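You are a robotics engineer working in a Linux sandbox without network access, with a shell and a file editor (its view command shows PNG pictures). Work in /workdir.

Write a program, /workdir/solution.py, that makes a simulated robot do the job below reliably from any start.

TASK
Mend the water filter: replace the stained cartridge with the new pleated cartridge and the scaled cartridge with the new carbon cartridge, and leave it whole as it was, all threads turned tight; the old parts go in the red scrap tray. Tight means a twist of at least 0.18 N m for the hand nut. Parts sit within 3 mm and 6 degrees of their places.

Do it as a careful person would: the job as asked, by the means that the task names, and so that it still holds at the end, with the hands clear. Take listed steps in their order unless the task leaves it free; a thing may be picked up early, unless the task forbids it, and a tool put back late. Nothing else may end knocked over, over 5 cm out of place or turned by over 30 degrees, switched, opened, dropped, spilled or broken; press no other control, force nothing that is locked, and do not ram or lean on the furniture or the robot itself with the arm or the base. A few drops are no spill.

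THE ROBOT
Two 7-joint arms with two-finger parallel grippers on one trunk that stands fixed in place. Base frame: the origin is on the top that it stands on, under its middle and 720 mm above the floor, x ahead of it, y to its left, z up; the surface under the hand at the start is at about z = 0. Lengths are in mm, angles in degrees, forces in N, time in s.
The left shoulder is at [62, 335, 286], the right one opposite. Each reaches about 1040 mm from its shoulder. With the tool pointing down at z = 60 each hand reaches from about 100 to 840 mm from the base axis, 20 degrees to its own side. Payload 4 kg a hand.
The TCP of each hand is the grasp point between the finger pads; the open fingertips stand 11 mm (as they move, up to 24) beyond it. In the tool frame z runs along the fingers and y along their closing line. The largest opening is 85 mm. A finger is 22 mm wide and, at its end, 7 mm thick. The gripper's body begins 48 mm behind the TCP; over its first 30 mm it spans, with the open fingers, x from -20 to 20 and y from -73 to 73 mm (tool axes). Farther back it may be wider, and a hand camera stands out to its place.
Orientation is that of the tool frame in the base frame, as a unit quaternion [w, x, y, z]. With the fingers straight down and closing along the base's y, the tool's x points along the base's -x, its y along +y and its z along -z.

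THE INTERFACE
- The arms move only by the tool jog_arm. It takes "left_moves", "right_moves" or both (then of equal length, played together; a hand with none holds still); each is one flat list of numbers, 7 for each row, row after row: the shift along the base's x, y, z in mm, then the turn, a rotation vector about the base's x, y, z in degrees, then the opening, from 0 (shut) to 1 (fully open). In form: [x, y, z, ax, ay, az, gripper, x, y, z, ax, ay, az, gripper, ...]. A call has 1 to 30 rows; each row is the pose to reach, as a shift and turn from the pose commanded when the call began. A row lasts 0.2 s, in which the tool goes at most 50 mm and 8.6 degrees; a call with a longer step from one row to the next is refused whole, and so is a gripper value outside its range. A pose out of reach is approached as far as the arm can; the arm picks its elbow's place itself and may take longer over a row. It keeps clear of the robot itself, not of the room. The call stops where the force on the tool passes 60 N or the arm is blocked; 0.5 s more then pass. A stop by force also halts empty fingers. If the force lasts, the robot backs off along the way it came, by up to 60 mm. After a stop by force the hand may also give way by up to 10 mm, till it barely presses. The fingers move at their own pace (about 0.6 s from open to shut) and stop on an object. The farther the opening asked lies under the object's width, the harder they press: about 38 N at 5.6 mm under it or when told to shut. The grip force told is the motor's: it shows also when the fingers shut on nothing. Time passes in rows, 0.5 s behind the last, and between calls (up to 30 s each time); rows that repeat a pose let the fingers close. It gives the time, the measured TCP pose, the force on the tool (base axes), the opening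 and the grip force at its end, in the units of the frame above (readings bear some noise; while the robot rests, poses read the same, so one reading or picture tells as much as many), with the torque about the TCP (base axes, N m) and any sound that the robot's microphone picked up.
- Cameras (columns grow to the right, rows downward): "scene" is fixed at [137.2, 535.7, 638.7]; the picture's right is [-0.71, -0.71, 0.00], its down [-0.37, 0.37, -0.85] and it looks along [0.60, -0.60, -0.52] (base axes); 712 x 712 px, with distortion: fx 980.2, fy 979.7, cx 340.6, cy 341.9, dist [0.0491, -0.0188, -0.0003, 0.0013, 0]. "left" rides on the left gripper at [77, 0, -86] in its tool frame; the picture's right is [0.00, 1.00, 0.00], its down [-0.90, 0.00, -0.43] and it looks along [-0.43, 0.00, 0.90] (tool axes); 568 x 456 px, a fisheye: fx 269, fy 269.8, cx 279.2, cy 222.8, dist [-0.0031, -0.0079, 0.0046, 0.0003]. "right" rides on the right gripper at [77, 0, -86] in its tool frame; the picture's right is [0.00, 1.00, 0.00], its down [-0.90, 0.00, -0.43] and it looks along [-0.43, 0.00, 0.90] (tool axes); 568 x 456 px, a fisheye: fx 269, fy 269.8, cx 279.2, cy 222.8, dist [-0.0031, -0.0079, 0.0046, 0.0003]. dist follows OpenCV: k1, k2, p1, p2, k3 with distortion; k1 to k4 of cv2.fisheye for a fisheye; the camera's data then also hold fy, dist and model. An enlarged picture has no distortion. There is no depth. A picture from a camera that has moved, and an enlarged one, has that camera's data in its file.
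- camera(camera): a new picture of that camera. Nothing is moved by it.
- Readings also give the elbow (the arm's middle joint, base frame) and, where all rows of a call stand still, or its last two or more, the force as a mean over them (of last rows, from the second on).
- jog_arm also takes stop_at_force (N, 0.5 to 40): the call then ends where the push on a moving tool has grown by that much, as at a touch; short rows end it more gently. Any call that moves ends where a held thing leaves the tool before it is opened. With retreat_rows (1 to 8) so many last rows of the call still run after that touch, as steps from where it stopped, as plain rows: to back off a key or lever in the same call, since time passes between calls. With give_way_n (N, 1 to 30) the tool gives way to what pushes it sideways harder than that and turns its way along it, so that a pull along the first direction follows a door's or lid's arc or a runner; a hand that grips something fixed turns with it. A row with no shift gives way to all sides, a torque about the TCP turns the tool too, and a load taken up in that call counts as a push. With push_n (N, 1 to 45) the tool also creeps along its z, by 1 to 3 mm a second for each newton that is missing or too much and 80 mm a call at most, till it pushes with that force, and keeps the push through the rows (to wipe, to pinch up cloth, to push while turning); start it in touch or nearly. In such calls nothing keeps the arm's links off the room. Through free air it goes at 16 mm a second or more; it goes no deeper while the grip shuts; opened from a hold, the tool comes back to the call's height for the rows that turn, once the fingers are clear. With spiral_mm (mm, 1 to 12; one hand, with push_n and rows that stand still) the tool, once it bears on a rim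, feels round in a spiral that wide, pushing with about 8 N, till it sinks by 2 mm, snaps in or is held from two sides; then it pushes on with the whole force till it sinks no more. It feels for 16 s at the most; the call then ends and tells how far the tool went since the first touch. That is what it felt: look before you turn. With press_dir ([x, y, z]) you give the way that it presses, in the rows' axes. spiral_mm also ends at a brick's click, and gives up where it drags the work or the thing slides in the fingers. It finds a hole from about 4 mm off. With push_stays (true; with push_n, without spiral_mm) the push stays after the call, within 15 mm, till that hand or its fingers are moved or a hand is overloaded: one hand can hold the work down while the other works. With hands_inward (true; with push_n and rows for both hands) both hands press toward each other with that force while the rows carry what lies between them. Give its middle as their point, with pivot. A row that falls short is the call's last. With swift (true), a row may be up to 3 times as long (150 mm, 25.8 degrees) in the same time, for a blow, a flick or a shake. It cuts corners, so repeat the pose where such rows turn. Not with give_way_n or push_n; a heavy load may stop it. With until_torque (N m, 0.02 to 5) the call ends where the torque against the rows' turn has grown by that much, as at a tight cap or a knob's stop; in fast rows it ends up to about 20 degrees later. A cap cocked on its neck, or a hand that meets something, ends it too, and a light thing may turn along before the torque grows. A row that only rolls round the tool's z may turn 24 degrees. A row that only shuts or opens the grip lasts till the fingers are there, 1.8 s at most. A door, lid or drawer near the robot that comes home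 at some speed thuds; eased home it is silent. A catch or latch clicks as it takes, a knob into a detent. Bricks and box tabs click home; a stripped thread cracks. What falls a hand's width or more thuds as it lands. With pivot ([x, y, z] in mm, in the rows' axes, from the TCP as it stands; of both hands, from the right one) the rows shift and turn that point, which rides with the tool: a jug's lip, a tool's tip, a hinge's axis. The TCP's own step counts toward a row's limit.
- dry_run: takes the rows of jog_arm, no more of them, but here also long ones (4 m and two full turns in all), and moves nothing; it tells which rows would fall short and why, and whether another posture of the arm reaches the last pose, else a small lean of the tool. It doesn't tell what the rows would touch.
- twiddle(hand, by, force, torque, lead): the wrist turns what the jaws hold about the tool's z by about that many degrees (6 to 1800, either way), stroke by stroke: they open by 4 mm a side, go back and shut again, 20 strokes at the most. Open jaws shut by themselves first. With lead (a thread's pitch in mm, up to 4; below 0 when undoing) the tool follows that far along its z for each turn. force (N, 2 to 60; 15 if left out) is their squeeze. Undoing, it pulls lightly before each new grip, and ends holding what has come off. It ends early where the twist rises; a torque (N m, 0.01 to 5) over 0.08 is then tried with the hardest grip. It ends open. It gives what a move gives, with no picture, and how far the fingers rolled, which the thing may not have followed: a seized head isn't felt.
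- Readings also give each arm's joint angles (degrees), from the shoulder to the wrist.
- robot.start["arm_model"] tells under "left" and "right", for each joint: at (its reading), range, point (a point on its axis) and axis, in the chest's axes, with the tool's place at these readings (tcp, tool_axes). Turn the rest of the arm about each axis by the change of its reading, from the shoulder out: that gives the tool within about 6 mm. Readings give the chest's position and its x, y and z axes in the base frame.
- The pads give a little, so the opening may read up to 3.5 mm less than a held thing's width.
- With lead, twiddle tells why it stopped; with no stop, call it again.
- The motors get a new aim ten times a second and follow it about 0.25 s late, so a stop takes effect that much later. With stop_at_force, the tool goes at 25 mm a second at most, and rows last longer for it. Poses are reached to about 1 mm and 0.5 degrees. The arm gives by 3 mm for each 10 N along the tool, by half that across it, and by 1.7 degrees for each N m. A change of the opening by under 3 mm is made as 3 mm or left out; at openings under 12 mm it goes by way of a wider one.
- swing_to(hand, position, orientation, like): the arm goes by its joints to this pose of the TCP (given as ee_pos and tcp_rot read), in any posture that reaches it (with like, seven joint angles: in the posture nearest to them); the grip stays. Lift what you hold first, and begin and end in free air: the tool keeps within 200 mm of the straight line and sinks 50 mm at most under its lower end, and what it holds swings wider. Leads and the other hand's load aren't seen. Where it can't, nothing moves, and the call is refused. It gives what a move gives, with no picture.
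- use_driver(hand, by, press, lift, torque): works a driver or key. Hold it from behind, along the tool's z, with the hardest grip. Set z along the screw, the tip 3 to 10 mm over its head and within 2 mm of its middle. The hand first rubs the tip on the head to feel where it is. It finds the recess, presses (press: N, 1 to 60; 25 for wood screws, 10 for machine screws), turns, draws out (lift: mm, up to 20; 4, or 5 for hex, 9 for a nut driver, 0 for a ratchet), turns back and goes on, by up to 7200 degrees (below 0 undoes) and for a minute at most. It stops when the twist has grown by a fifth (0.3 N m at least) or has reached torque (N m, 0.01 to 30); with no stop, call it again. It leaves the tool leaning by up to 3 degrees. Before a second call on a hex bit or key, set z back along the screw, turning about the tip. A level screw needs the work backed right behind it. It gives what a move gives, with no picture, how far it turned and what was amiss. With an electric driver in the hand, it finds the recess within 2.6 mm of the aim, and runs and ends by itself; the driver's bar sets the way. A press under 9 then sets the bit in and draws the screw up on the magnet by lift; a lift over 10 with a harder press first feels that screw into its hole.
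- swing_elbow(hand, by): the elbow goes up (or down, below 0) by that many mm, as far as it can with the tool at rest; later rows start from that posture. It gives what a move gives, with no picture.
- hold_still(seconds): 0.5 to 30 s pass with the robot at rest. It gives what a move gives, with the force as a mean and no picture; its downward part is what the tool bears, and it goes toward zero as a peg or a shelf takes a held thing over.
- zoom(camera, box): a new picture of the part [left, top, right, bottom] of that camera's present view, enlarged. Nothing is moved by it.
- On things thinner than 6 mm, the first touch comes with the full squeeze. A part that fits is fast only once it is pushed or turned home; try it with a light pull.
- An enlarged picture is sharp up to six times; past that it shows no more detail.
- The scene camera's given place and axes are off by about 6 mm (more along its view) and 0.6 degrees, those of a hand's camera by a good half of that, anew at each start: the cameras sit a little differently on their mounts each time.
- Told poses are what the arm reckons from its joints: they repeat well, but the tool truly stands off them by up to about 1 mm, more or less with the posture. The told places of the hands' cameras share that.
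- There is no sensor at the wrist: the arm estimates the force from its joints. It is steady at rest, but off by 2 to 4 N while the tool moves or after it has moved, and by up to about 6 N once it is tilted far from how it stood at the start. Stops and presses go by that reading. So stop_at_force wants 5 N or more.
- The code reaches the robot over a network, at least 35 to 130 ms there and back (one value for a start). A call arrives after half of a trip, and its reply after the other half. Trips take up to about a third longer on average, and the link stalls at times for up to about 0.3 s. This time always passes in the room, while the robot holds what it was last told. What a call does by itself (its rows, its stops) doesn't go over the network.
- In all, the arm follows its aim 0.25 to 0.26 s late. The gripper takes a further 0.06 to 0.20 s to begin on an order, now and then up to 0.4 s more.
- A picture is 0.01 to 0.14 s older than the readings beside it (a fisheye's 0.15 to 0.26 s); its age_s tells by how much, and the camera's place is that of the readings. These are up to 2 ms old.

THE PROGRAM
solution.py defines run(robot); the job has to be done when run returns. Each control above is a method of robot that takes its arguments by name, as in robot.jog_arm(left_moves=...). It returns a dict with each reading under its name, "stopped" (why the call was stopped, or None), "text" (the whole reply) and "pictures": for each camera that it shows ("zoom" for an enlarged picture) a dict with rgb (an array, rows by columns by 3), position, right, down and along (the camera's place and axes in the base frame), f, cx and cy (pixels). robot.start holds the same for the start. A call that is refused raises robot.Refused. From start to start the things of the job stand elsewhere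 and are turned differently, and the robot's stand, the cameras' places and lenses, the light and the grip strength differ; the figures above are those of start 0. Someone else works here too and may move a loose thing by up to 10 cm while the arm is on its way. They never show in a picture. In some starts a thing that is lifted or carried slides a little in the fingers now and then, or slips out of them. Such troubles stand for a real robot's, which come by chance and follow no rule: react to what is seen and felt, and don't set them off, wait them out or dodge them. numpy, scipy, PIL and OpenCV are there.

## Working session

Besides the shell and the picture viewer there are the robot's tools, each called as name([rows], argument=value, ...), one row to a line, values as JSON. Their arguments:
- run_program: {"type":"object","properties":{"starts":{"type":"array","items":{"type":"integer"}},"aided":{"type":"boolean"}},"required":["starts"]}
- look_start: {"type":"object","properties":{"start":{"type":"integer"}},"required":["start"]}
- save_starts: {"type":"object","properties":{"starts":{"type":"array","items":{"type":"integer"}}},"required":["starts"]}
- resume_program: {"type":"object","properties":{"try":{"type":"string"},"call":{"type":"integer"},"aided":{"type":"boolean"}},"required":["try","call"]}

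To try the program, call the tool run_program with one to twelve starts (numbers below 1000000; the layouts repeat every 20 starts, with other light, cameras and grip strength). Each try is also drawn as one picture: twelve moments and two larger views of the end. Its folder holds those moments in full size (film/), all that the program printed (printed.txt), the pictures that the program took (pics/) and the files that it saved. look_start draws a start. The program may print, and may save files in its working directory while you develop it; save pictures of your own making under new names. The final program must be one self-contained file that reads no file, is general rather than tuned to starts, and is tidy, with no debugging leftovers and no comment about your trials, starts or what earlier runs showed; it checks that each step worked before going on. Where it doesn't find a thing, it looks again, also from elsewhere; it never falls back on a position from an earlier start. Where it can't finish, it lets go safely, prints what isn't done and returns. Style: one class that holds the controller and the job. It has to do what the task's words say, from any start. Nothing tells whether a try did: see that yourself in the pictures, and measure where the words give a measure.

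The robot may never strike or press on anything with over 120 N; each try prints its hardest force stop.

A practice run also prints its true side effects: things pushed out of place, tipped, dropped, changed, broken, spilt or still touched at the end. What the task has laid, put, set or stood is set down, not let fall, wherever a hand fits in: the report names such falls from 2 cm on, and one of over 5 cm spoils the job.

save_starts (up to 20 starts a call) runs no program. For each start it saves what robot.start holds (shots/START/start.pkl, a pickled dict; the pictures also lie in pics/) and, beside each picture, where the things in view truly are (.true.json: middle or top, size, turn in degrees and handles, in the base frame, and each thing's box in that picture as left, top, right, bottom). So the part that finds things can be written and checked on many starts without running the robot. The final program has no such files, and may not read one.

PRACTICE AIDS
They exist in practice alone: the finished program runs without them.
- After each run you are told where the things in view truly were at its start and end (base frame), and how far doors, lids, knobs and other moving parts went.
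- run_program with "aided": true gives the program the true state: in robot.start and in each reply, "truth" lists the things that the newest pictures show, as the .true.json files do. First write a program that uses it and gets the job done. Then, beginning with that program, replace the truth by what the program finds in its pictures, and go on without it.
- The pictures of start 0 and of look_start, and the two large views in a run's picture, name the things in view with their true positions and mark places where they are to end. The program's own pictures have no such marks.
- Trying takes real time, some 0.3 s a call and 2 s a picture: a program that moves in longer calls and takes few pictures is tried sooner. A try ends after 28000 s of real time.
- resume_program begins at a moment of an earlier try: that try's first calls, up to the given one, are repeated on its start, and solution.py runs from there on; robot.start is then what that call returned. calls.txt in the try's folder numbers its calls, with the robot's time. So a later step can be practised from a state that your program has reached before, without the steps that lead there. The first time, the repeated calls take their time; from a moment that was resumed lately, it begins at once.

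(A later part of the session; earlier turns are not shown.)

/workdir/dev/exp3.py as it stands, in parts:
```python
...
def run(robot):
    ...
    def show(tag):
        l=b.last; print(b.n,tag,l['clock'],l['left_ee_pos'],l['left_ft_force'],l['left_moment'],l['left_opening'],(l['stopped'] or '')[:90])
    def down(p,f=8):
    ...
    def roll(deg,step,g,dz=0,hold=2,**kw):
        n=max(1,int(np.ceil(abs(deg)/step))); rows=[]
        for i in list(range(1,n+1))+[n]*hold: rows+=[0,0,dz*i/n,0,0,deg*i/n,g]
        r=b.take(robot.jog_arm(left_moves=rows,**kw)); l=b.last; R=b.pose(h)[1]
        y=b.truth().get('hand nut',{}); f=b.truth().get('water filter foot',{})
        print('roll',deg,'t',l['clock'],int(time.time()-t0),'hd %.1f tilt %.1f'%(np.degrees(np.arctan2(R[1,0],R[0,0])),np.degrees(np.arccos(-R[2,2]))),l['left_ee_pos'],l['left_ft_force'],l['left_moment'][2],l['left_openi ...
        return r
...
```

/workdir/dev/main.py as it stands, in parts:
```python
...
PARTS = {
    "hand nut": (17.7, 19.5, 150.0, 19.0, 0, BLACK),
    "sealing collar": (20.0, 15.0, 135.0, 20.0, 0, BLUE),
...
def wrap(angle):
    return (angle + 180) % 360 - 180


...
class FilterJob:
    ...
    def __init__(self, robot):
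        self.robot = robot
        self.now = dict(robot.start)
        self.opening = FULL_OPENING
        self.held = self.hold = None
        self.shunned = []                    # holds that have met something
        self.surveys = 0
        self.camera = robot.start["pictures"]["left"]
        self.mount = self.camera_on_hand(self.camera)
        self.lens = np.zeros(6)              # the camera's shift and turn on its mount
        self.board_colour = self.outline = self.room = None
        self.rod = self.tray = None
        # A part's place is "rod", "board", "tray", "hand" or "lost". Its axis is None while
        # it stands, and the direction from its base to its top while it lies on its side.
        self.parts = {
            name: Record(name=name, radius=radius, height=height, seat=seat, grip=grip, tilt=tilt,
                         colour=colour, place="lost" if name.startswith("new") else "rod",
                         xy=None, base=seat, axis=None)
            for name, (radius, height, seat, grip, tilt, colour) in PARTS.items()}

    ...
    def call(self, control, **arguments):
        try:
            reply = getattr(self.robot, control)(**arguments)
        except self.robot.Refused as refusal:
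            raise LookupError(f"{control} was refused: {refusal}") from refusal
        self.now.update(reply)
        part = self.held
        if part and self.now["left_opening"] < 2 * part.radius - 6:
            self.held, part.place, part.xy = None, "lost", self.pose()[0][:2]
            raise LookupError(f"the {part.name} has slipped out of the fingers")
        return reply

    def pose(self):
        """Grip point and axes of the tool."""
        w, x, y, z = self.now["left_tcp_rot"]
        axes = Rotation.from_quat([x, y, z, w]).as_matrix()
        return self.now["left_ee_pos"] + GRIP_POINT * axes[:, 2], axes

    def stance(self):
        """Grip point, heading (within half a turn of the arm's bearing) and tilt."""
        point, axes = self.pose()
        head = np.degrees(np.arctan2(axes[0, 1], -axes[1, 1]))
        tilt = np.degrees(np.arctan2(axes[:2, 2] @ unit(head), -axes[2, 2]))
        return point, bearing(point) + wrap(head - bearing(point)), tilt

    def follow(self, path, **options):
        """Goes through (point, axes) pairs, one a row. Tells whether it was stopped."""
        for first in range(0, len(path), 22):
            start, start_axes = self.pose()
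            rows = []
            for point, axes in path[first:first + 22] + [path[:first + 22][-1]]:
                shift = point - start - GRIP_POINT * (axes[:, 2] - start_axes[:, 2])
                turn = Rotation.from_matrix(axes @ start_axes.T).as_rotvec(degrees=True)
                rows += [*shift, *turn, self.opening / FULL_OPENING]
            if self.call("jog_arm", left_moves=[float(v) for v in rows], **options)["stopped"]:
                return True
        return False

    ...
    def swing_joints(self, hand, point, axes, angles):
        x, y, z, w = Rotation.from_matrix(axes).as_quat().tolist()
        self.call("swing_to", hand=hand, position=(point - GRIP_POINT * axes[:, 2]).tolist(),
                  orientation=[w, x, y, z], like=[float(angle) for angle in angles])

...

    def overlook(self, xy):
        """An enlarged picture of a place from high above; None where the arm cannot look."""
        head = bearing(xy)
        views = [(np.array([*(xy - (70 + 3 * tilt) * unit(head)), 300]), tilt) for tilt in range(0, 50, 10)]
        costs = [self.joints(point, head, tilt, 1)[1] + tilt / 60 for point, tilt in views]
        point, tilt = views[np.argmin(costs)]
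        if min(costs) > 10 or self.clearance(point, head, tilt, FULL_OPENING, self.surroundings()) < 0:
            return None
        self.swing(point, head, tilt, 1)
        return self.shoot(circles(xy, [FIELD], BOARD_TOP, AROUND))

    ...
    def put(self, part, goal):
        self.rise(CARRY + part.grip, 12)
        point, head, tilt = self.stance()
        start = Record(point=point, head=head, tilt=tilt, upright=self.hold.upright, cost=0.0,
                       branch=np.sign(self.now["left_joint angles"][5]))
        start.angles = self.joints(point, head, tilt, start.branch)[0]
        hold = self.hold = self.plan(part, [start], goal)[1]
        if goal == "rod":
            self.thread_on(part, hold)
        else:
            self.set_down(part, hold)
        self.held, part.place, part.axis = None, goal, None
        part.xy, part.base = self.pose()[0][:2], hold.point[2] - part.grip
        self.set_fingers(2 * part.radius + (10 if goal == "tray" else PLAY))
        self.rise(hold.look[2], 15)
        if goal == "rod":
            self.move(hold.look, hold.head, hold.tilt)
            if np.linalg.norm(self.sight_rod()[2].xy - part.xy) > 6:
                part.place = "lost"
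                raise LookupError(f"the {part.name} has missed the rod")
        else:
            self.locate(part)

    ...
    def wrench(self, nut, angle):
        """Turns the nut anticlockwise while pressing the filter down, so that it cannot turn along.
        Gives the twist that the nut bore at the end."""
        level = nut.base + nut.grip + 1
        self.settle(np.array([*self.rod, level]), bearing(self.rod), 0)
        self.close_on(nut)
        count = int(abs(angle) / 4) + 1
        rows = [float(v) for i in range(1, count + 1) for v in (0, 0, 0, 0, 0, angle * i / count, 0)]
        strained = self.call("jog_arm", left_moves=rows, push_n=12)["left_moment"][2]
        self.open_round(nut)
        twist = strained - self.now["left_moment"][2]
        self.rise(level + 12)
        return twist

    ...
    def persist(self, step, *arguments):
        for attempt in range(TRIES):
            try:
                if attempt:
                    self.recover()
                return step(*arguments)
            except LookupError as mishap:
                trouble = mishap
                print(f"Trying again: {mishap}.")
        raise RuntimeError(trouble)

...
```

```bash
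cd /workdir && cat > dev/wrap.py <<'E'


# ---- development wrapper
import pickle, time, traceback
np.set_printoptions(precision=2, suppress=True, linewidth=200)
class Dev(FilterJob):
    def __init__(s, robot):
        s.n = 0; s.log = []; s.T = {}; s.t0 = time.time(); s.out = open('log.txt', 'w'); s.rel = None; s.npic = 0; s.twists = []; s.task = None
        s.rng = np.random.default_rng(int(abs(robot.start['left_ee_pos'][0] * 1000 + robot.start['pictures']['left']['f'] * 10)))
        super().__init__(robot); s.note(robot.start)
    def say(s, *a):
        print(s.n, *a, file=s.out, flush=True)
    def note(s, r):
        for t in r.get('truth', []) or []:
            if 'centre' in t: s.T[t['name']] = dict(t, n=s.n)
    def tr(s, name):
        t = s.T.get(name)
        return '' if not t else 'T%s z%s tilt%s yaw%s%s' % (t['centre'][:2], t['foot_top_z'], t['tilt'], t['yaw'], '' if t['n'] == s.n else ' (old)')
    def call(s, control, **a):
        s.n += 1; held = s.held; before = s.now.get('text')
        try: return super().call(control, **a)
        finally:
            r = l = s.now; s.note(r)
            if 'leant' in r['text'] or 'press of' in r['text']: print('LEANT', s.n, control)
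            if 'heard' in r['text']: print('HEARD', s.n, r['text'].split('heard')[1][:20].split('\n')[0], held and held.name, s.pose()[0].round(), held and s.tr(held.name))
            if control not in ('zoom', 'camera'):
                p, h, t = s.stance()
                extra = ' | '.join(x[:160] for x in r['text'].split('\n') if not x.startswith(('right', 'chest', 'left_', 'left j', 'clock', 'stopped', 'truth')))
                s.say('  ', control, {k: v for k, v in a.items() if k not in ('left_moves', 'right_moves', 'hand', 'position', 'orientation', 'like')} or '', 't%.0f/%.0f' % (l['clock'], time.time() - s.t0), p.round(1), 'h%.0f t%.1f' % (h, t), 'F', l['left_ft_force'], 'Mz', l['left_moment'][2], 'op', l['left_opening'], 'J', np.round(l['left_joint angles']).astype(int), (r['stopped'] or '')[:100], extra[:300], s.tr(held.name) if held else '')
                T = held and s.T.get(held.name)
                if T and T['n'] == s.n and s.held:
                    rel = np.r_[(T['centre'] - p) @ s.pose()[1], T['tilt']]
                    if s.rel is not None and (np.abs(rel - s.rel)[:3].max() > 2.2 or (abs(rel[3] - s.rel[3]) > 2.5 and held.axis is None)): print('SLIDE', s.n, held.name, p.round(), (rel - s.rel).round(1), (r['stopped'] or '')[:12])
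                    s.rel = rel
                elif not s.held: s.rel = None
    def shoot(s, points=None):
        p = super().shoot(points); s.npic += 1; p['k'] = s.npic; return p
    def keep(s, kind, picture, **k):
        s.log.append(dict(kind=kind, n=s.n, k=picture['k'], lens=s.lens.copy(), board=s.board_colour, held=s.held and s.held.name, pose=s.pose(), T=dict(s.T), **k))
    def measure(s, picture, guess, reach, rings, colour=None, lobes=0):
        r = super().measure(picture, guess, reach, rings, colour, lobes)
        s.keep('measure', picture, guess=np.array(guess), reach=reach, rings=rings, colour=colour, lobes=lobes, result=r and vars(r))
        s.say('MEASURE', np.round(rings[0], 1), 'guess', np.round(guess, 1), r and 'xy %s r %.2f sup %.2f sc %.2f' % (r.xy, r.radius, r.support, r.score))
        return r
    def search(s, picture, centre, half, radius, *a):
        r = super().search(picture, centre, half, radius, *a); s.say('SEARCH', picture['k'], radius, r.xy, 'sc %.2f' % r.score); return r
    def state(s):
        return {k: getattr(s, k) for k in ('lens', 'board_colour', 'outline', 'rod', 'tray', 'parts')}
    def overlook(s, xy):
        p = super().overlook(xy)
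        if p: s.keep('overlook', p, centre=np.array(xy), state=pickle.loads(pickle.dumps(s.state())))
        return p
    def sight_part(s, part, *a):
        r = super().sight_part(part, *a); s.say('PART', part.name, part.place, 'hand', s.pose()[0].round(1), s.tr(part.name)); return r
    def locate(s, part):
        super().locate(part); s.say('LOCATED', part.name, part.place, part.xy, part.base, part.axis, s.tr(part.name))
    def sight_rod(s, *a, **k):
        r = super().sight_rod(*a, **k); s.say('ROD', s.rod, s.tr('water filter foot')); return r
    def take_stock(s):
        super().take_stock()
        s.say('STOCK board', s.board_colour, s.outline.round().ravel(), 'rod', s.rod, 'tray', s.tray, [(p.xy, s.tr(p.name)) for p in s.parts.values() if p.place == 'board'])
    def calibrate(s):
        super().calibrate(); s.say('LENS', s.lens, s.rod)
    def wrench(s, nut, angle):
        r = super().wrench(nut, angle); s.twists.append(round(r, 2)); s.say('TWIST', r, s.tr('hand nut'), s.tr('water filter foot')); return r
    def thread_on(s, part, hold):
        super().thread_on(part, hold); s.say('SEATED', part.name, '%.1f' % (s.pose()[0][2] - part.grip), s.tr(part.name))
    def persist(s, step, *a):
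        s.task = (a[0].name, a[1]) if a else step.__name__
        s.say('=====', s.task); super().persist(step, *a)
        if STOP == s.task: raise RuntimeError('stop')
    def recover(s):
        s.say('RECOVER', ''.join(traceback.format_exc().split('\n')[-2:])); super().recover()
def run(robot):
    job = globals().get('Test', Dev)(robot)
    try: job.run()
    except Exception as e:
        print('EXC', job.n, repr(e)); job.say(traceback.format_exc())
        try: job.shoot(); job.call('camera', camera='scene'); job.say(job.T)
        except Exception: pass
    pickle.dump(job.log, open('log.pkl', 'wb')); print('calls', job.n, 'clock', job.now['clock'], 'real', int(time.time() - job.t0), 'twists', job.twists)
E
cat > dev/build.sh <<'E'
#!/bin/bash
cd /workdir; { cat dev/main.py dev/wrap.py $2; echo "STOP = ${1:-None}"; } > solution.py; python3 -c "import ast;ast.parse(open('solution.py').read())"
E
sed -i 's/print(f"Trying again: {mishap}.")/print(f"Trying again: {mishap}.")/' dev/main.py; dev/build.sh "'calibrate'"
```

```text
(no output)
```

run_program(starts=[23], aided=true)

```text
start 23: the program ran to its end; ended at 42 s after 20 calls; force stops 0; side effects: none; picture: runs/020_start23/film.png
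truly, at the start (base frame, mm): new pleated cartridge middle [356.0, -196.0, 32.0], turned 39.0 degrees; new carbon cartridge middle [280.0, -130.0, 32.0], turned 63.0 degrees; filter bowl middle [285.0, 40.0, 85.0], turned -90.0 degrees; sealing collar middle [285.0, 40.0, 142.0], turned -90.0 degrees; hand nut middle [285.0, 40.0, 160.0], turned -90.0 degrees; stained cartridge middle [285.0, 40.0, 62.0], turned -90.0 degrees; scaled cartridge middle [285.0, 40.0, 109.0], turned -90.0 degrees; red scrap tray top [285.0, 230.0, 12.0], turned -90.0 degrees; water filter foot middle [285.0, 40.0, 90.0], turned -90.0 degrees; blue work board middle [335.0, 40.0, 4.0], turned -90.0 degrees; red scrap tray middle [285.0, 230.0, 23.0], turned -90.0 degrees; water filter leaflet middle [635.0, 56.0, 133.0], turned -90.0 degrees
truly, at the end (base frame, mm): new pleated cartridge middle [356.0, -196.0, 32.0], turned 39.0 degrees; new carbon cartridge middle [280.0, -130.0, 32.0], turned 63.0 degrees; filter bowl middle [285.0, 40.0, 85.0], turned -90.0 degrees; sealing collar middle [285.0, 40.0, 142.0], turned -90.0 degrees; hand nut middle [285.0, 40.0, 160.0], turned -90.0 degrees; stained cartridge middle [285.0, 40.0, 62.0], turned -90.0 degrees; scaled cartridge middle [285.0, 40.0, 109.0], turned -90.0 degrees; red scrap tray top [285.0, 230.0, 12.0], turned -90.0 degrees; water filter foot middle [285.0, 40.0, 90.0], turned -90.0 degrees; blue work board middle [335.0, 40.0, 4.0], turned -90.0 degrees; red scrap tray middle [285.0, 230.0, 23.0], turned -90.0 degrees; water filter leaflet middle [635.0, 56.0, 133.0], turned -90.0 degrees
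EXC 18 RuntimeError('stop')
calls 20 clock 41.7 real 29 twists []
```

```bash
cd /workdir && dev/build.sh
```

```text
(no output)
```

run_program(starts=[23,25,29,30,35,36,37,38,21,27,32,6], aided=true)

```text
start 23: the program ran to its end; ended at 1018 s after 357 calls; force stops 0; side effects: none; picture: runs/021_start23/film.png
truly, at the start (base frame, mm): new pleated cartridge middle [356.0, -196.0, 32.0], turned 39.0 degrees; new carbon cartridge middle [280.0, -130.0, 32.0], turned 63.0 degrees; filter bowl middle [285.0, 40.0, 85.0], turned -90.0 degrees; sealing collar middle [285.0, 40.0, 142.0], turned -90.0 degrees; hand nut middle [285.0, 40.0, 160.0], turned -90.0 degrees; stained cartridge middle [285.0, 40.0, 62.0], turned -90.0 degrees; scaled cartridge middle [285.0, 40.0, 109.0], turned -90.0 degrees; red scrap tray top [285.0, 230.0, 12.0], turned -90.0 degrees; water filter foot middle [285.0, 40.0, 90.0], turned -90.0 degrees; blue work board middle [335.0, 40.0, 4.0], turned -90.0 degrees; red scrap tray middle [285.0, 230.0, 23.0], turned -90.0 degrees; water filter leaflet middle [635.0, 56.0, 133.0], turned -90.0 degrees
truly, at the end (base frame, mm): new pleated cartridge middle [286.0, 39.0, 62.0], turned 30.0 degrees; new carbon cartridge middle [286.0, 39.0, 109.0], turned 76.0 degrees; filter bowl middle [286.0, 39.0, 84.0], turned -89.0 degrees; sealing collar middle [286.0, 39.0, 142.0], turned -95.0 degrees; hand nut middle [285.0, 40.0, 160.0], turned -92.0 degrees; stained cartridge middle [285.0, 257.0, 35.0], turned -55.0 degrees; scaled cartridge middle [294.0, 205.0, 35.0], turned -81.0 degrees; red scrap tray top [285.0, 230.0, 12.0], turned -90.0 degrees; water filter foot middle [285.0, 40.0,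 90.0], turned -90.0 degrees; blue work board middle [335.0, 40.0, 4.0], turned -90.0 degrees; red scrap tray middle [285.0, 230.0, 23.0], turned -90.0 degrees; water filter leaflet middle [635.0, 56.0, 133.0], turned -90.0 degrees
Trying again: swing_to was refused: it found no way there; nothing moved.
SLIDE 257 sealing collar [286.  38. 157.] [-0.1  0.2 -0.5  5. ] stopped in r
calls 357 clock 1017.9 real 1312 twists [-0.03, 0.3, 0.16, 0.02, 0.3]

start 25: the program ran to its end; ended at 867 s after 338 calls; force stops 0; side effects: none; picture: runs/021_start25/film.png
truly, at the start (base frame, mm): new pleated cartridge middle [293.0, -90.0, 32.0], turned -37.0 degrees; new carbon cartridge middle [276.0, -264.0, 32.0], turned -117.0 degrees; filter bowl middle [285.0, 40.0, 85.0], turned -90.0 degrees; sealing collar middle [285.0, 40.0, 142.0], turned -90.0 degrees; hand nut middle [285.0, 40.0, 160.0], turned -90.0 degrees; stained cartridge middle [285.0, 40.0, 62.0], turned -90.0 degrees; scaled cartridge middle [285.0, 40.0, 109.0], turned -90.0 degrees; red scrap tray top [285.0, 230.0, 12.0], turned -90.0 degrees; red scrap tray middle [285.0, 230.0, 23.0], turned -90.0 degrees; water filter leaflet middle [635.0, 60.0, 133.0], turned -89.0 degrees; water filter foot middle [285.0, 40.0, 90.0], turned -90.0 degrees; blue work board middle [335.0, 40.0, 4.0], turned -90.0 degrees
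truly, at the end (base frame, mm): new pleated cartridge middle [286.0, 41.0, 62.0], turned -13.0 degrees; new carbon cartridge middle [285.0, 40.0, 109.0], turned -115.0 degrees; filter bowl middle [516.0, 274.0, 37.0], turned -141.0 degrees; sealing collar middle [421.0, -69.0, 16.0], turned -101.0 degrees; hand nut middle [437.0, 96.0, 18.0], turned -32.0 degrees; stained cartridge middle [285.0, 202.0, 35.0], turned -82.0 degrees; scaled cartridge middle [284.0, 264.0, 35.0], turned -99.0 degrees; red scrap tray top [285.0, 230.0, 12.0], turned -90.0 degrees; purple towel middle [259.0, 590.0, 13.0], its own corners [[326.0, 419.0, 7.0], [392.0, 682.0, 3.0], [161.0, 758.0, 5.0], [125.0, 502.0, 3.0]], 53% lying open; red scrap tray middle [285.0, 230.0, 23.0], turned -90.0 degrees
Trying again: the new carbon cartridge is not where it was.
Trying again: the filter bowl has slipped out of the fingers.
Trying again: swing_to was refused: it found no way there; nothing moved.
Trying again: the fingers did not close on the filter bowl.
Trying again: the fingers did not close on the filter bowl.
Trying again: the filter bowl is not where it was.
Trying again: the filter bowl is not where it was.
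Trying again: swing_to was refused: it found no way there; nothing moved.
Trying again: swing_to was refused: it found no way there; nothing moved.
EXC 336 RuntimeError(LookupError('swing_to was refused: it found no way there; nothing moved'))
calls 338 clock 866.8 real 996 twists [-0.04]

start 29: the program ran to its end; ended at 1033 s after 374 calls; force stops 0; side effects: none; picture: runs/021_start29/film.png
truly, at the start (base frame, mm): new pleated cartridge middle [309.0, -113.0, 32.0], turned -47.0 degrees; new carbon cartridge middle [298.0, -216.0, 32.0], turned 161.0 degrees; filter bowl middle [285.0, 40.0, 85.0], turned -90.0 degrees; sealing collar middle [285.0, 40.0, 142.0], turned -90.0 degrees; hand nut middle [285.0, 40.0, 160.0], turned -90.0 degrees; stained cartridge middle [285.0, 40.0, 62.0], turned -90.0 degrees; scaled cartridge middle [285.0, 40.0, 109.0], turned -90.0 degrees; red scrap tray top [285.0, 230.0, 12.0], turned -90.0 degrees; water filter leaflet middle [627.0, 40.0, 133.0], turned -90.0 degrees; red scrap tray middle [285.0, 230.0, 23.0], turned -90.0 degrees; water filter foot middle [285.0, 40.0, 90.0], turned -90.0 degrees; blue work board middle [335.0, 40.0, 4.0], turned -90.0 degrees
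truly, at the end (base frame, mm): new pleated cartridge middle [286.0, 39.0, 62.0], turned -38.0 degrees; new carbon cartridge middle [286.0, 39.0, 109.0], turned 144.0 degrees; filter bowl middle [286.0, 39.0, 84.0], turned -89.0 degrees; sealing collar middle [286.0, 39.0, 142.0], turned -102.0 degrees; hand nut middle [286.0, 40.0, 160.0], turned -111.0 degrees; stained cartridge middle [286.0, 202.0, 36.0], turned -81.0 degrees; scaled cartridge middle [288.0, 260.0, 36.0], turned -99.0 degrees; red scrap tray top [285.0, 230.0, 12.0], turned -90.0 degrees; water filter foot middle [286.0, 40.0, 90.0], turned -90.0 degrees; blue work board middle [335.0, 40.0, 4.0], turned -90.0 degrees; red scrap tray middle [285.0, 230.0, 23.0], turned -90.0 degrees; water filter leaflet middle [627.0, 40.0, 133.0], turned -90.0 degrees
calls 374 clock 1032.5 real 1318 twists [0.01, 0.31, 0.34]

start 30: the program ran to its end; ended at 1114 s after 410 calls; force stops 0; side effects: none; picture: runs/021_start30/film.png
truly, at the start (base frame, mm): new pleated cartridge middle [271.0, -235.0, 32.0], turned 83.0 degrees; new carbon cartridge middle [354.0, -183.0, 32.0], turned 105.0 degrees; filter bowl middle [285.0, 40.0, 85.0], turned -90.0 degrees; sealing collar middle [285.0, 40.0, 142.0], turned -90.0 degrees; hand nut middle [285.0, 40.0, 160.0], turned -90.0 degrees; stained cartridge middle [285.0, 40.0, 62.0], turned -90.0 degrees; scaled cartridge middle [285.0, 40.0, 109.0], turned -90.0 degrees; red scrap tray top [285.0, 230.0, 12.0], turned -90.0 degrees; water filter foot middle [285.0, 40.0, 90.0], turned -90.0 degrees; red scrap tray middle [285.0, 230.0, 23.0], turned -90.0 degrees; blue work board middle [335.0, 40.0, 4.0], turned -90.0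 degrees; water filter leaflet middle [627.0, 40.0, 133.0], turned -90.0 degrees
truly, at the end (base frame, mm): new pleated cartridge middle [284.0, 39.0, 62.0], turned 84.0 degrees; new carbon cartridge middle [284.0, 39.0, 109.0], turned 83.0 degrees; filter bowl middle [284.0, 39.0, 84.0], turned -89.0 degrees; sealing collar middle [284.0, 39.0, 142.0], turned -113.0 degrees; hand nut middle [284.0, 40.0, 160.0], turned -112.0 degrees; stained cartridge middle [285.0, 259.0, 35.0], turned -101.0 degrees; scaled cartridge middle [287.0, 200.0, 35.0], turned -83.0 degrees; red scrap tray top [285.0, 230.0, 12.0], turned -90.0 degrees; water filter foot middle [284.0, 40.0, 90.0], turned -89.0 degrees; blue work board middle [335.0, 40.0, 4.0], turned -90.0 degrees; red scrap tray middle [285.0, 230.0, 23.0], turned -90.0 degrees; water filter leaflet middle [627.0, 40.0, 133.0], turned -90.0 degrees
HEARD 280 : thud sealing collar [434.  96. 194.] T[435.0, 95.0] z[8.0, 23.0] tilt0 yaw-93.0
Trying again: the sealing collar has slipped out of the fingers.
SLIDE 306 sealing collar [281.  41. 155.] [-0.6  0.1 -0.7 -3. ] 
calls 410 clock 1113.5 real 1438 twists [-0.03, 0.14, 0.34, 0.35]

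start 35: the program ran to its end; ended at 1090 s after 394 calls; force stops 0; side effects: none; picture: runs/021_start35/film.png
truly, at the start (base frame, mm): new pleated cartridge middle [367.0, -192.0, 32.0], turned -170.0 degrees; new carbon cartridge middle [284.0, -96.0, 32.0], turned -123.0 degrees; filter bowl middle [285.0, 40.0, 85.0], turned -90.0 degrees; sealing collar middle [285.0, 40.0, 142.0], turned -90.0 degrees; hand nut middle [285.0, 40.0, 160.0], turned -90.0 degrees; stained cartridge middle [285.0, 40.0, 62.0], turned -90.0 degrees; scaled cartridge middle [285.0, 40.0, 109.0], turned -90.0 degrees; red scrap tray top [285.0, 230.0, 12.0], turned -90.0 degrees; red scrap tray middle [285.0, 230.0, 23.0], turned -90.0 degrees; water filter leaflet middle [627.0, 40.0, 133.0], turned -90.0 degrees; water filter foot middle [285.0, 40.0, 90.0], turned -90.0 degrees; blue work board middle [335.0, 40.0, 4.0], turned -90.0 degrees
truly, at the end (base frame, mm): new pleated cartridge middle [285.0, 41.0, 62.0], turned 170.0 degrees; new carbon cartridge middle [286.0, 40.0, 109.0], turned -98.0 degrees; filter bowl middle [286.0, 41.0, 84.0], turned -90.0 degrees; sealing collar middle [286.0, 40.0, 142.0], turned -92.0 degrees; hand nut middle [285.0, 40.0, 160.0], turned -111.0 degrees; stained cartridge middle [287.0, 258.0, 36.0], turned -100.0 degrees; scaled cartridge middle [288.0, 201.0, 36.0], turned -82.0 degrees; red scrap tray top [285.0, 230.0, 12.0], turned -90.0 degrees; water filter foot middle [285.0, 40.0, 90.0], turned -90.0 degrees; blue work board middle [335.0, 40.0, 4.0], turned -90.0 degrees; red scrap tray middle [285.0, 230.0, 23.0], turned -90.0 degrees; water filter leaflet middle [627.0, 40.0, 133.0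], turned -90.0 degrees
HEARD 185 : thud new pleated cartridge [ 367. -191.  227.] T[365.0, -190.0] z[8.0, 55.0] tilt0 yaw177.0
Trying again: the new pleated cartridge has slipped out of the fingers.
calls 394 clock 1089.8 real 1351 twists [-0.01, 0.19, 0.14, 0.33, 0.43]

start 36: the program ran to its end; ended at 1063 s after 362 calls; force stops 0; side effects: none; picture: runs/021_start36/film.png
truly, at the start (base frame, mm): new pleated cartridge middle [275.0, -100.0, 32.0], turned -87.0 degrees; new carbon cartridge middle [273.0, -216.0, 32.0], turned 176.0 degrees; filter bowl middle [285.0, 40.0, 85.0], turned -90.0 degrees; sealing collar middle [285.0, 40.0, 142.0], turned -90.0 degrees; hand nut middle [285.0, 40.0, 160.0], turned -90.0 degrees; stained cartridge middle [285.0, 40.0, 62.0], turned -90.0 degrees; scaled cartridge middle [285.0, 40.0, 109.0], turned -90.0 degrees; red scrap tray top [285.0, 230.0, 12.0], turned -90.0 degrees; red scrap tray middle [285.0, 230.0, 23.0], turned -90.0 degrees; water filter foot middle [285.0, 40.0, 90.0], turned -90.0 degrees; blue work board middle [335.0, 40.0, 4.0], turned -90.0 degrees; water filter leaflet middle [627.0, 40.0, 133.0], turned -90.0 degrees
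truly, at the end (base frame, mm): new pleated cartridge middle [284.0, 40.0, 62.0], turned -62.0 degrees; new carbon cartridge middle [285.0, 40.0, 109.0], turned 173.0 degrees; filter bowl middle [285.0, 40.0, 84.0], turned -91.0 degrees; sealing collar middle [284.0, 40.0, 142.0], turned -93.0 degrees; hand nut middle [285.0, 40.0, 160.0], turned -111.0 degrees; stained cartridge middle [285.0, 202.0, 36.0], turned -83.0 degrees; scaled cartridge middle [285.0, 260.0, 36.0], turned -100.0 degrees; red scrap tray top [285.0, 230.0, 12.0], turned -90.0 degrees; water filter foot middle [285.0, 40.0, 90.0], turned -90.0 degrees; blue work board middle [335.0, 40.0, 4.0], turned -90.0 degrees; red scrap tray middle [285.0, 230.0, 23.0], turned -90.0 degrees; water filter leaflet middle [627.0, 40.0, 133.0], turned -90.0 degrees
SLIDE 202 new carbon cartridge [285.  41. 228.] [-1.6 -0.2  1.7  4. ] 
SLIDE 209 new carbon cartridge [285.  39. 122.] [ 0.4 -1.2 -0.6 -4. ] stopped in r
calls 362 clock 1062.5 real 1343 twists [-0.04, 0.1, 0.17, 0.41, 0.39]

start 37: the program ran to its end; ended at 1078 s after 407 calls; force stops 0; side effects: none; picture: runs/021_start37/film.png
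truly, at the start (base frame, mm): new pleated cartridge middle [282.0, -253.0, 32.0], turned 152.0 degrees; new carbon cartridge middle [275.0, -96.0, 32.0], turned -121.0 degrees; filter bowl middle [285.0, 40.0, 85.0], turned -90.0 degrees; sealing collar middle [285.0, 40.0, 142.0], turned -90.0 degrees; hand nut middle [285.0, 40.0, 160.0], turned -90.0 degrees; stained cartridge middle [285.0, 40.0, 62.0], turned -90.0 degrees; scaled cartridge middle [285.0, 40.0, 109.0], turned -90.0 degrees; red scrap tray top [285.0, 230.0, 12.0], turned -90.0 degrees; water filter leaflet middle [636.0, 158.0, 133.0], turned -89.0 degrees; red scrap tray middle [285.0, 230.0, 23.0], turned -90.0 degrees; water filter foot middle [285.0, 40.0, 90.0], turned -90.0 degrees; blue work board middle [335.0, 40.0, 4.0], turned -90.0 degrees
truly, at the end (base frame, mm): new pleated cartridge middle [286.0, 40.0, 62.0], turned 139.0 degrees; new carbon cartridge middle [285.0, 41.0, 109.0], turned -97.0 degrees; filter bowl middle [286.0, 41.0, 84.0], turned -88.0 degrees; sealing collar middle [285.0, 41.0, 142.0], turned -97.0 degrees; hand nut middle [285.0, 40.0, 160.0], turned -62.0 degrees; stained cartridge middle [286.0, 203.0, 35.0], turned -83.0 degrees; scaled cartridge middle [286.0, 262.0, 35.0], turned -100.0 degrees; red scrap tray top [285.0, 230.0, 12.0], turned -90.0 degrees; water filter foot middle [285.0, 40.0, 90.0], turned -90.0 degrees; blue work board middle [335.0, 40.0, 4.0], turned -90.0 degrees; red scrap tray middle [285.0, 230.0, 23.0], turned -90.0 degrees; water filter leaflet middle [636.0, 158.0, 133.0], turned -89.0 degrees
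HEARD 291 : thud hand nut [407. -68. 206.] T[409.0, -69.0] z[8.0, 28.0] tilt0 yaw-22.0
Trying again: the hand nut has slipped out of the fingers.
calls 407 clock 1077.7 real 1375 twists [-0.01, 0.26, 0.14, 0.08, 0.27]

start 38: the program ran to its end; ended at 1039 s after 370 calls; force stops 0; side effects: none; picture: runs/021_start38/film.png
truly, at the start (base frame, mm): new pleated cartridge middle [295.0, -166.0, 32.0], turned -30.0 degrees; new carbon cartridge middle [304.0, -236.0, 32.0], turned -143.0 degrees; filter bowl middle [285.0, 40.0, 85.0], turned -90.0 degrees; sealing collar middle [285.0, 40.0, 142.0], turned -90.0 degrees; hand nut middle [285.0, 40.0, 160.0], turned -90.0 degrees; stained cartridge middle [285.0, 40.0, 62.0], turned -90.0 degrees; scaled cartridge middle [285.0, 40.0, 109.0], turned -90.0 degrees; red scrap tray top [285.0, 230.0, 12.0], turned -90.0 degrees; water filter leaflet middle [632.0, 47.0, 133.0], turned -89.0 degrees; red scrap tray middle [285.0, 230.0, 23.0], turned -90.0 degrees; blue work board middle [335.0, 40.0, 4.0], turned -90.0 degrees; water filter foot middle [285.0, 40.0, 90.0], turned -90.0 degrees
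truly, at the end (base frame, mm): new pleated cartridge middle [285.0, 40.0, 62.0], turned -34.0 degrees; new carbon cartridge middle [286.0, 39.0, 109.0], turned -159.0 degrees; filter bowl middle [286.0, 40.0, 84.0], turned -90.0 degrees; sealing collar middle [286.0, 39.0, 142.0], turned -95.0 degrees; hand nut middle [286.0, 40.0, 160.0], turned -108.0 degrees; stained cartridge middle [288.0, 202.0, 36.0], turned -83.0 degrees; scaled cartridge middle [287.0, 263.0, 36.0], turned -100.0 degrees; red scrap tray top [285.0, 230.0, 12.0], turned -90.0 degrees; water filter foot middle [286.0, 40.0, 90.0], turned -91.0 degrees; blue work board middle [335.0, 40.0, 4.0], turned -90.0 degrees; red scrap tray middle [285.0, 230.0, 23.0], turned -90.0 degrees; water filter leaflet middle [632.0, 47.0, 133.0], turned -89.0 degrees
calls 370 clock 1038.8 real 1304 twists [0.0, 0.28, 0.43]

start 21: the program ran to its end; ended at 793 s after 315 calls; force stops 0; side effects: none; picture: runs/021_start21/film.png
truly, at the start (base frame, mm): new pleated cartridge middle [502.0, -4.0, 32.0], turned -5.0 degrees; new carbon cartridge middle [402.0, -26.0, 32.0], turned -124.0 degrees; filter bowl middle [640.0, 15.0, 85.0], turned -180.0 degrees; sealing collar middle [640.0, 15.0, 142.0], turned 180.0 degrees; hand nut middle [640.0, 15.0, 160.0], turned -180.0 degrees; stained cartridge middle [640.0, 15.0, 62.0], turned -180.0 degrees; scaled cartridge middle [640.0, 15.0, 109.0], turned 180.0 degrees; red scrap tray top [830.0, 15.0, 12.0], turned -180.0 degrees
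truly, at the end (base frame, mm): new pleated cartridge middle [640.0, 15.0, 62.0], turned -6.0 degrees; new carbon cartridge middle [639.0, 15.0, 109.0], turned -84.0 degrees; filter bowl middle [557.0, -213.0, 60.0], turned 173.0 degrees; sealing collar middle [421.0, -129.0, 15.0], turned -171.0 degrees; hand nut middle [450.0, 81.0, 18.0], turned 166.0 degrees; stained cartridge middle [802.0, 17.0, 36.0], turned -144.0 degrees; scaled cartridge middle [865.0, 15.0, 36.0], turned 157.0 degrees; red scrap tray top [830.0, 15.0, 12.0], turned 180.0 degrees; water filter leaflet middle [645.0, -334.0, 133.0], turned -179.0 degrees; blue work board middle [640.0, -35.0, 4.0], turned -180.0 degrees; water filter foot middle [640.0, 15.0, 90.0], turned -180.0 degrees; red scrap tray middle [830.0, 15.0, 23.0], turned 180.0 degrees
Trying again: the new pleated cartridge is not where it was.
SLIDE 253 filter bowl [620.  82. 279.] [-3.  -0.1  2.3  1. ] 
Trying again: the filter bowl does not go home on the rod.
SLIDE 270 filter bowl [ 556. -159.  278.] [-2.9 -0.2  2.7  1. ] 
HEARD 292 : thud filter bowl [ 556. -155.  279.] T[556.0, -213.0] z[4.0, 117.0] tilt59 yaw174.0
Trying again: the filter bowl has slipped out of the fingers.
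EXC 313 RuntimeError('the filter bowl is not to be found')
calls 315 clock 793.1 real 1054 twists [-0.01]

start 27: the program ran to its end; ended at 1286 s after 475 calls; force stops 0; side effects: wf nut is still touched; picture: runs/021_start27/film.png
truly, at the start (base frame, mm): new pleated cartridge middle [500.0, 25.0, 32.0], turned -177.0 degrees; new carbon cartridge middle [411.0, -17.0, 32.0], turned 11.0 degrees; filter bowl middle [640.0, 15.0, 85.0], turned -180.0 degrees; sealing collar middle [640.0, 15.0, 142.0], turned 180.0 degrees; hand nut middle [640.0, 15.0, 160.0], turned -180.0 degrees; stained cartridge middle [640.0, 15.0, 62.0], turned -180.0 degrees; scaled cartridge middle [640.0, 15.0, 109.0], turned -180.0 degrees; red scrap tray top [830.0, 15.0, 12.0], turned -180.0 degrees
truly, at the end (base frame, mm): new pleated cartridge middle [637.0, 11.0, 61.0], turned -168.0 degrees; new carbon cartridge middle [638.0, 12.0, 108.0], turned 48.0 degrees; filter bowl middle [637.0, 12.0, 84.0], turned -169.0 degrees; sealing collar middle [637.0, 11.0, 142.0], turned 174.0 degrees; hand nut middle [637.0, 11.0, 160.0], turned 105.0 degrees; stained cartridge middle [801.0, 15.0, 35.0], turned -144.0 degrees; scaled cartridge middle [859.0, 18.0, 35.0], turned 158.0 degrees; red scrap tray top [830.0, 15.0, 12.0], turned 180.0 degrees; water filter foot middle [637.0, 12.0, 90.0], turned -165.0 degrees; blue work board middle [640.0, -35.0, 4.0], turned -180.0 degrees; red scrap tray middle [830.0, 15.0, 23.0], turned 180.0 degrees; water filter leaflet middle [640.0, -327.0, 133.0], turned 180.0 degrees
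SLIDE 279 sealing collar [641.  15. 158.] [ 0.4  0.3 -0.4  5. ] stopped in r
SLIDE 282 sealing collar [639.  16. 155.] [-0.3  0.3 -0.2 -7. ] 
Trying again: the hand nut has slipped out of the fingers.
Trying again: the hand nut does not go home on the rod.
Trying again: the hand nut does not go home on the rod.
Trying again: the hand nut has slipped out of the fingers.
Trying again: the hand nut does not go home on the rod.
Trying again: the hand nut does not go home on the rod.
Trying again: the hand nut does not go home on the rod.
Trying again: the hand nut does not go home on the rod.
EXC 473 RuntimeError(LookupError('the hand nut does not go home on the rod'))
calls 475 clock 1285.7 real 2088 twists [-0.03]

start 32: the program ran to its end; ended at 1170 s after 430 calls; force stops 0; side effects: none; picture: runs/021_start32/film.png
truly, at the start (base frame, mm): new pleated cartridge middle [324.0, -47.0, 32.0], turned -64.0 degrees; new carbon cartridge middle [418.0, -4.0, 32.0], turned -147.0 degrees; filter bowl middle [540.0, 15.0, 85.0], turned -180.0 degrees; sealing collar middle [540.0, 15.0, 142.0], turned 180.0 degrees; hand nut middle [540.0, 15.0, 160.0], turned -180.0 degrees; stained cartridge middle [540.0, 15.0, 62.0], turned -180.0 degrees; scaled cartridge middle [540.0, 15.0, 109.0], turned 180.0 degrees; red scrap tray top [730.0, 15.0, 12.0], turned -180.0 degrees; water filter leaflet middle [547.0, -333.0, 133.0], turned 179.0 degrees; blue work board middle [540.0, -35.0, 4.0], turned -180.0 degrees; water filter foot middle [540.0, 15.0, 90.0], turned -180.0 degrees
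truly, at the end (base frame, mm): new pleated cartridge middle [539.0, 15.0, 62.0], turned -42.0 degrees; new carbon cartridge middle [539.0, 14.0, 109.0], turned -149.0 degrees; filter bowl middle [539.0, 14.0, 84.0], turned -176.0 degrees; sealing collar middle [539.0, 14.0, 142.0], turned -76.0 degrees; hand nut middle [539.0, 14.0, 160.0], turned 146.0 degrees; stained cartridge middle [701.0, 16.0, 36.0], turned 172.0 degrees; scaled cartridge middle [761.0, 14.0, 36.0], turned 174.0 degrees; red scrap tray top [730.0, 15.0, 12.0], turned 180.0 degrees; water filter foot middle [539.0, 14.0, 90.0], turned -177.0 degrees; blue work board middle [540.0, -35.0, 4.0], turned 180.0 degrees; red scrap tray middle [730.0, 15.0, 23.0], turned 180.0 degrees; water filter leaflet middle [547.0, -333.0, 133.0], turned 179.0 degrees
Trying again: the sealing collar is not where it was.
SLIDE 283 sealing collar [541.  16. 159.] [ 0.2  0.  -0.3  6. ] stopped in r
Trying again: the sealing collar does not go home on the rod.
calls 430 clock 1170.1 real 1570 twists [-0.01, 0.31, 0.32]

start 6: the program ran to its end; ended at 984 s after 377 calls; force stops 0; side effects: none; picture: runs/021_start6/film.png
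truly, at the start (base frame, mm): new pleated cartridge middle [500.0, 25.0, 32.0], turned -177.0 degrees; new carbon cartridge middle [403.0, -20.0, 32.0], turned 164.0 degrees; filter bowl middle [640.0, 15.0, 85.0], turned -180.0 degrees; sealing collar middle [640.0, 15.0, 142.0], turned 180.0 degrees; hand nut middle [640.0, 15.0, 160.0], turned -180.0 degrees; stained cartridge middle [640.0, 15.0, 62.0], turned -180.0 degrees; scaled cartridge middle [640.0, 15.0, 109.0], turned -180.0 degrees; red scrap tray top [830.0, 15.0, 12.0], turned -180.0 degrees; water filter foot middle [640.0, 15.0, 90.0], turned -180.0 degrees
truly, at the end (base frame, mm): new pleated cartridge middle [641.0, 15.0, 62.0], turned 174.0 degrees; new carbon cartridge middle [641.0, 14.0, 109.0], turned -163.0 degrees; filter bowl middle [641.0, 15.0, 84.0], turned -179.0 degrees; sealing collar middle [641.0, 15.0, 142.0], turned -176.0 degrees; hand nut middle [640.0, 15.0, 160.0], turned 152.0 degrees; stained cartridge middle [801.0, 18.0, 35.0], turned -140.0 degrees; scaled cartridge middle [861.0, 13.0, 35.0], turned 157.0 degrees; red scrap tray top [830.0, 15.0, 12.0], turned 180.0 degrees; water filter foot middle [640.0, 15.0, 90.0], turned 179.0 degrees; blue work board middle [640.0, -35.0, 4.0], turned 180.0 degrees; red scrap tray middle [830.0, 15.0, 23.0], turned 180.0 degrees; water filter leaflet middle [640.0, -327.0, 133.0], turned 180.0 degrees
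calls 377 clock 984.0 real 1292 twists [-0.03, 0.26, 0.3]
```

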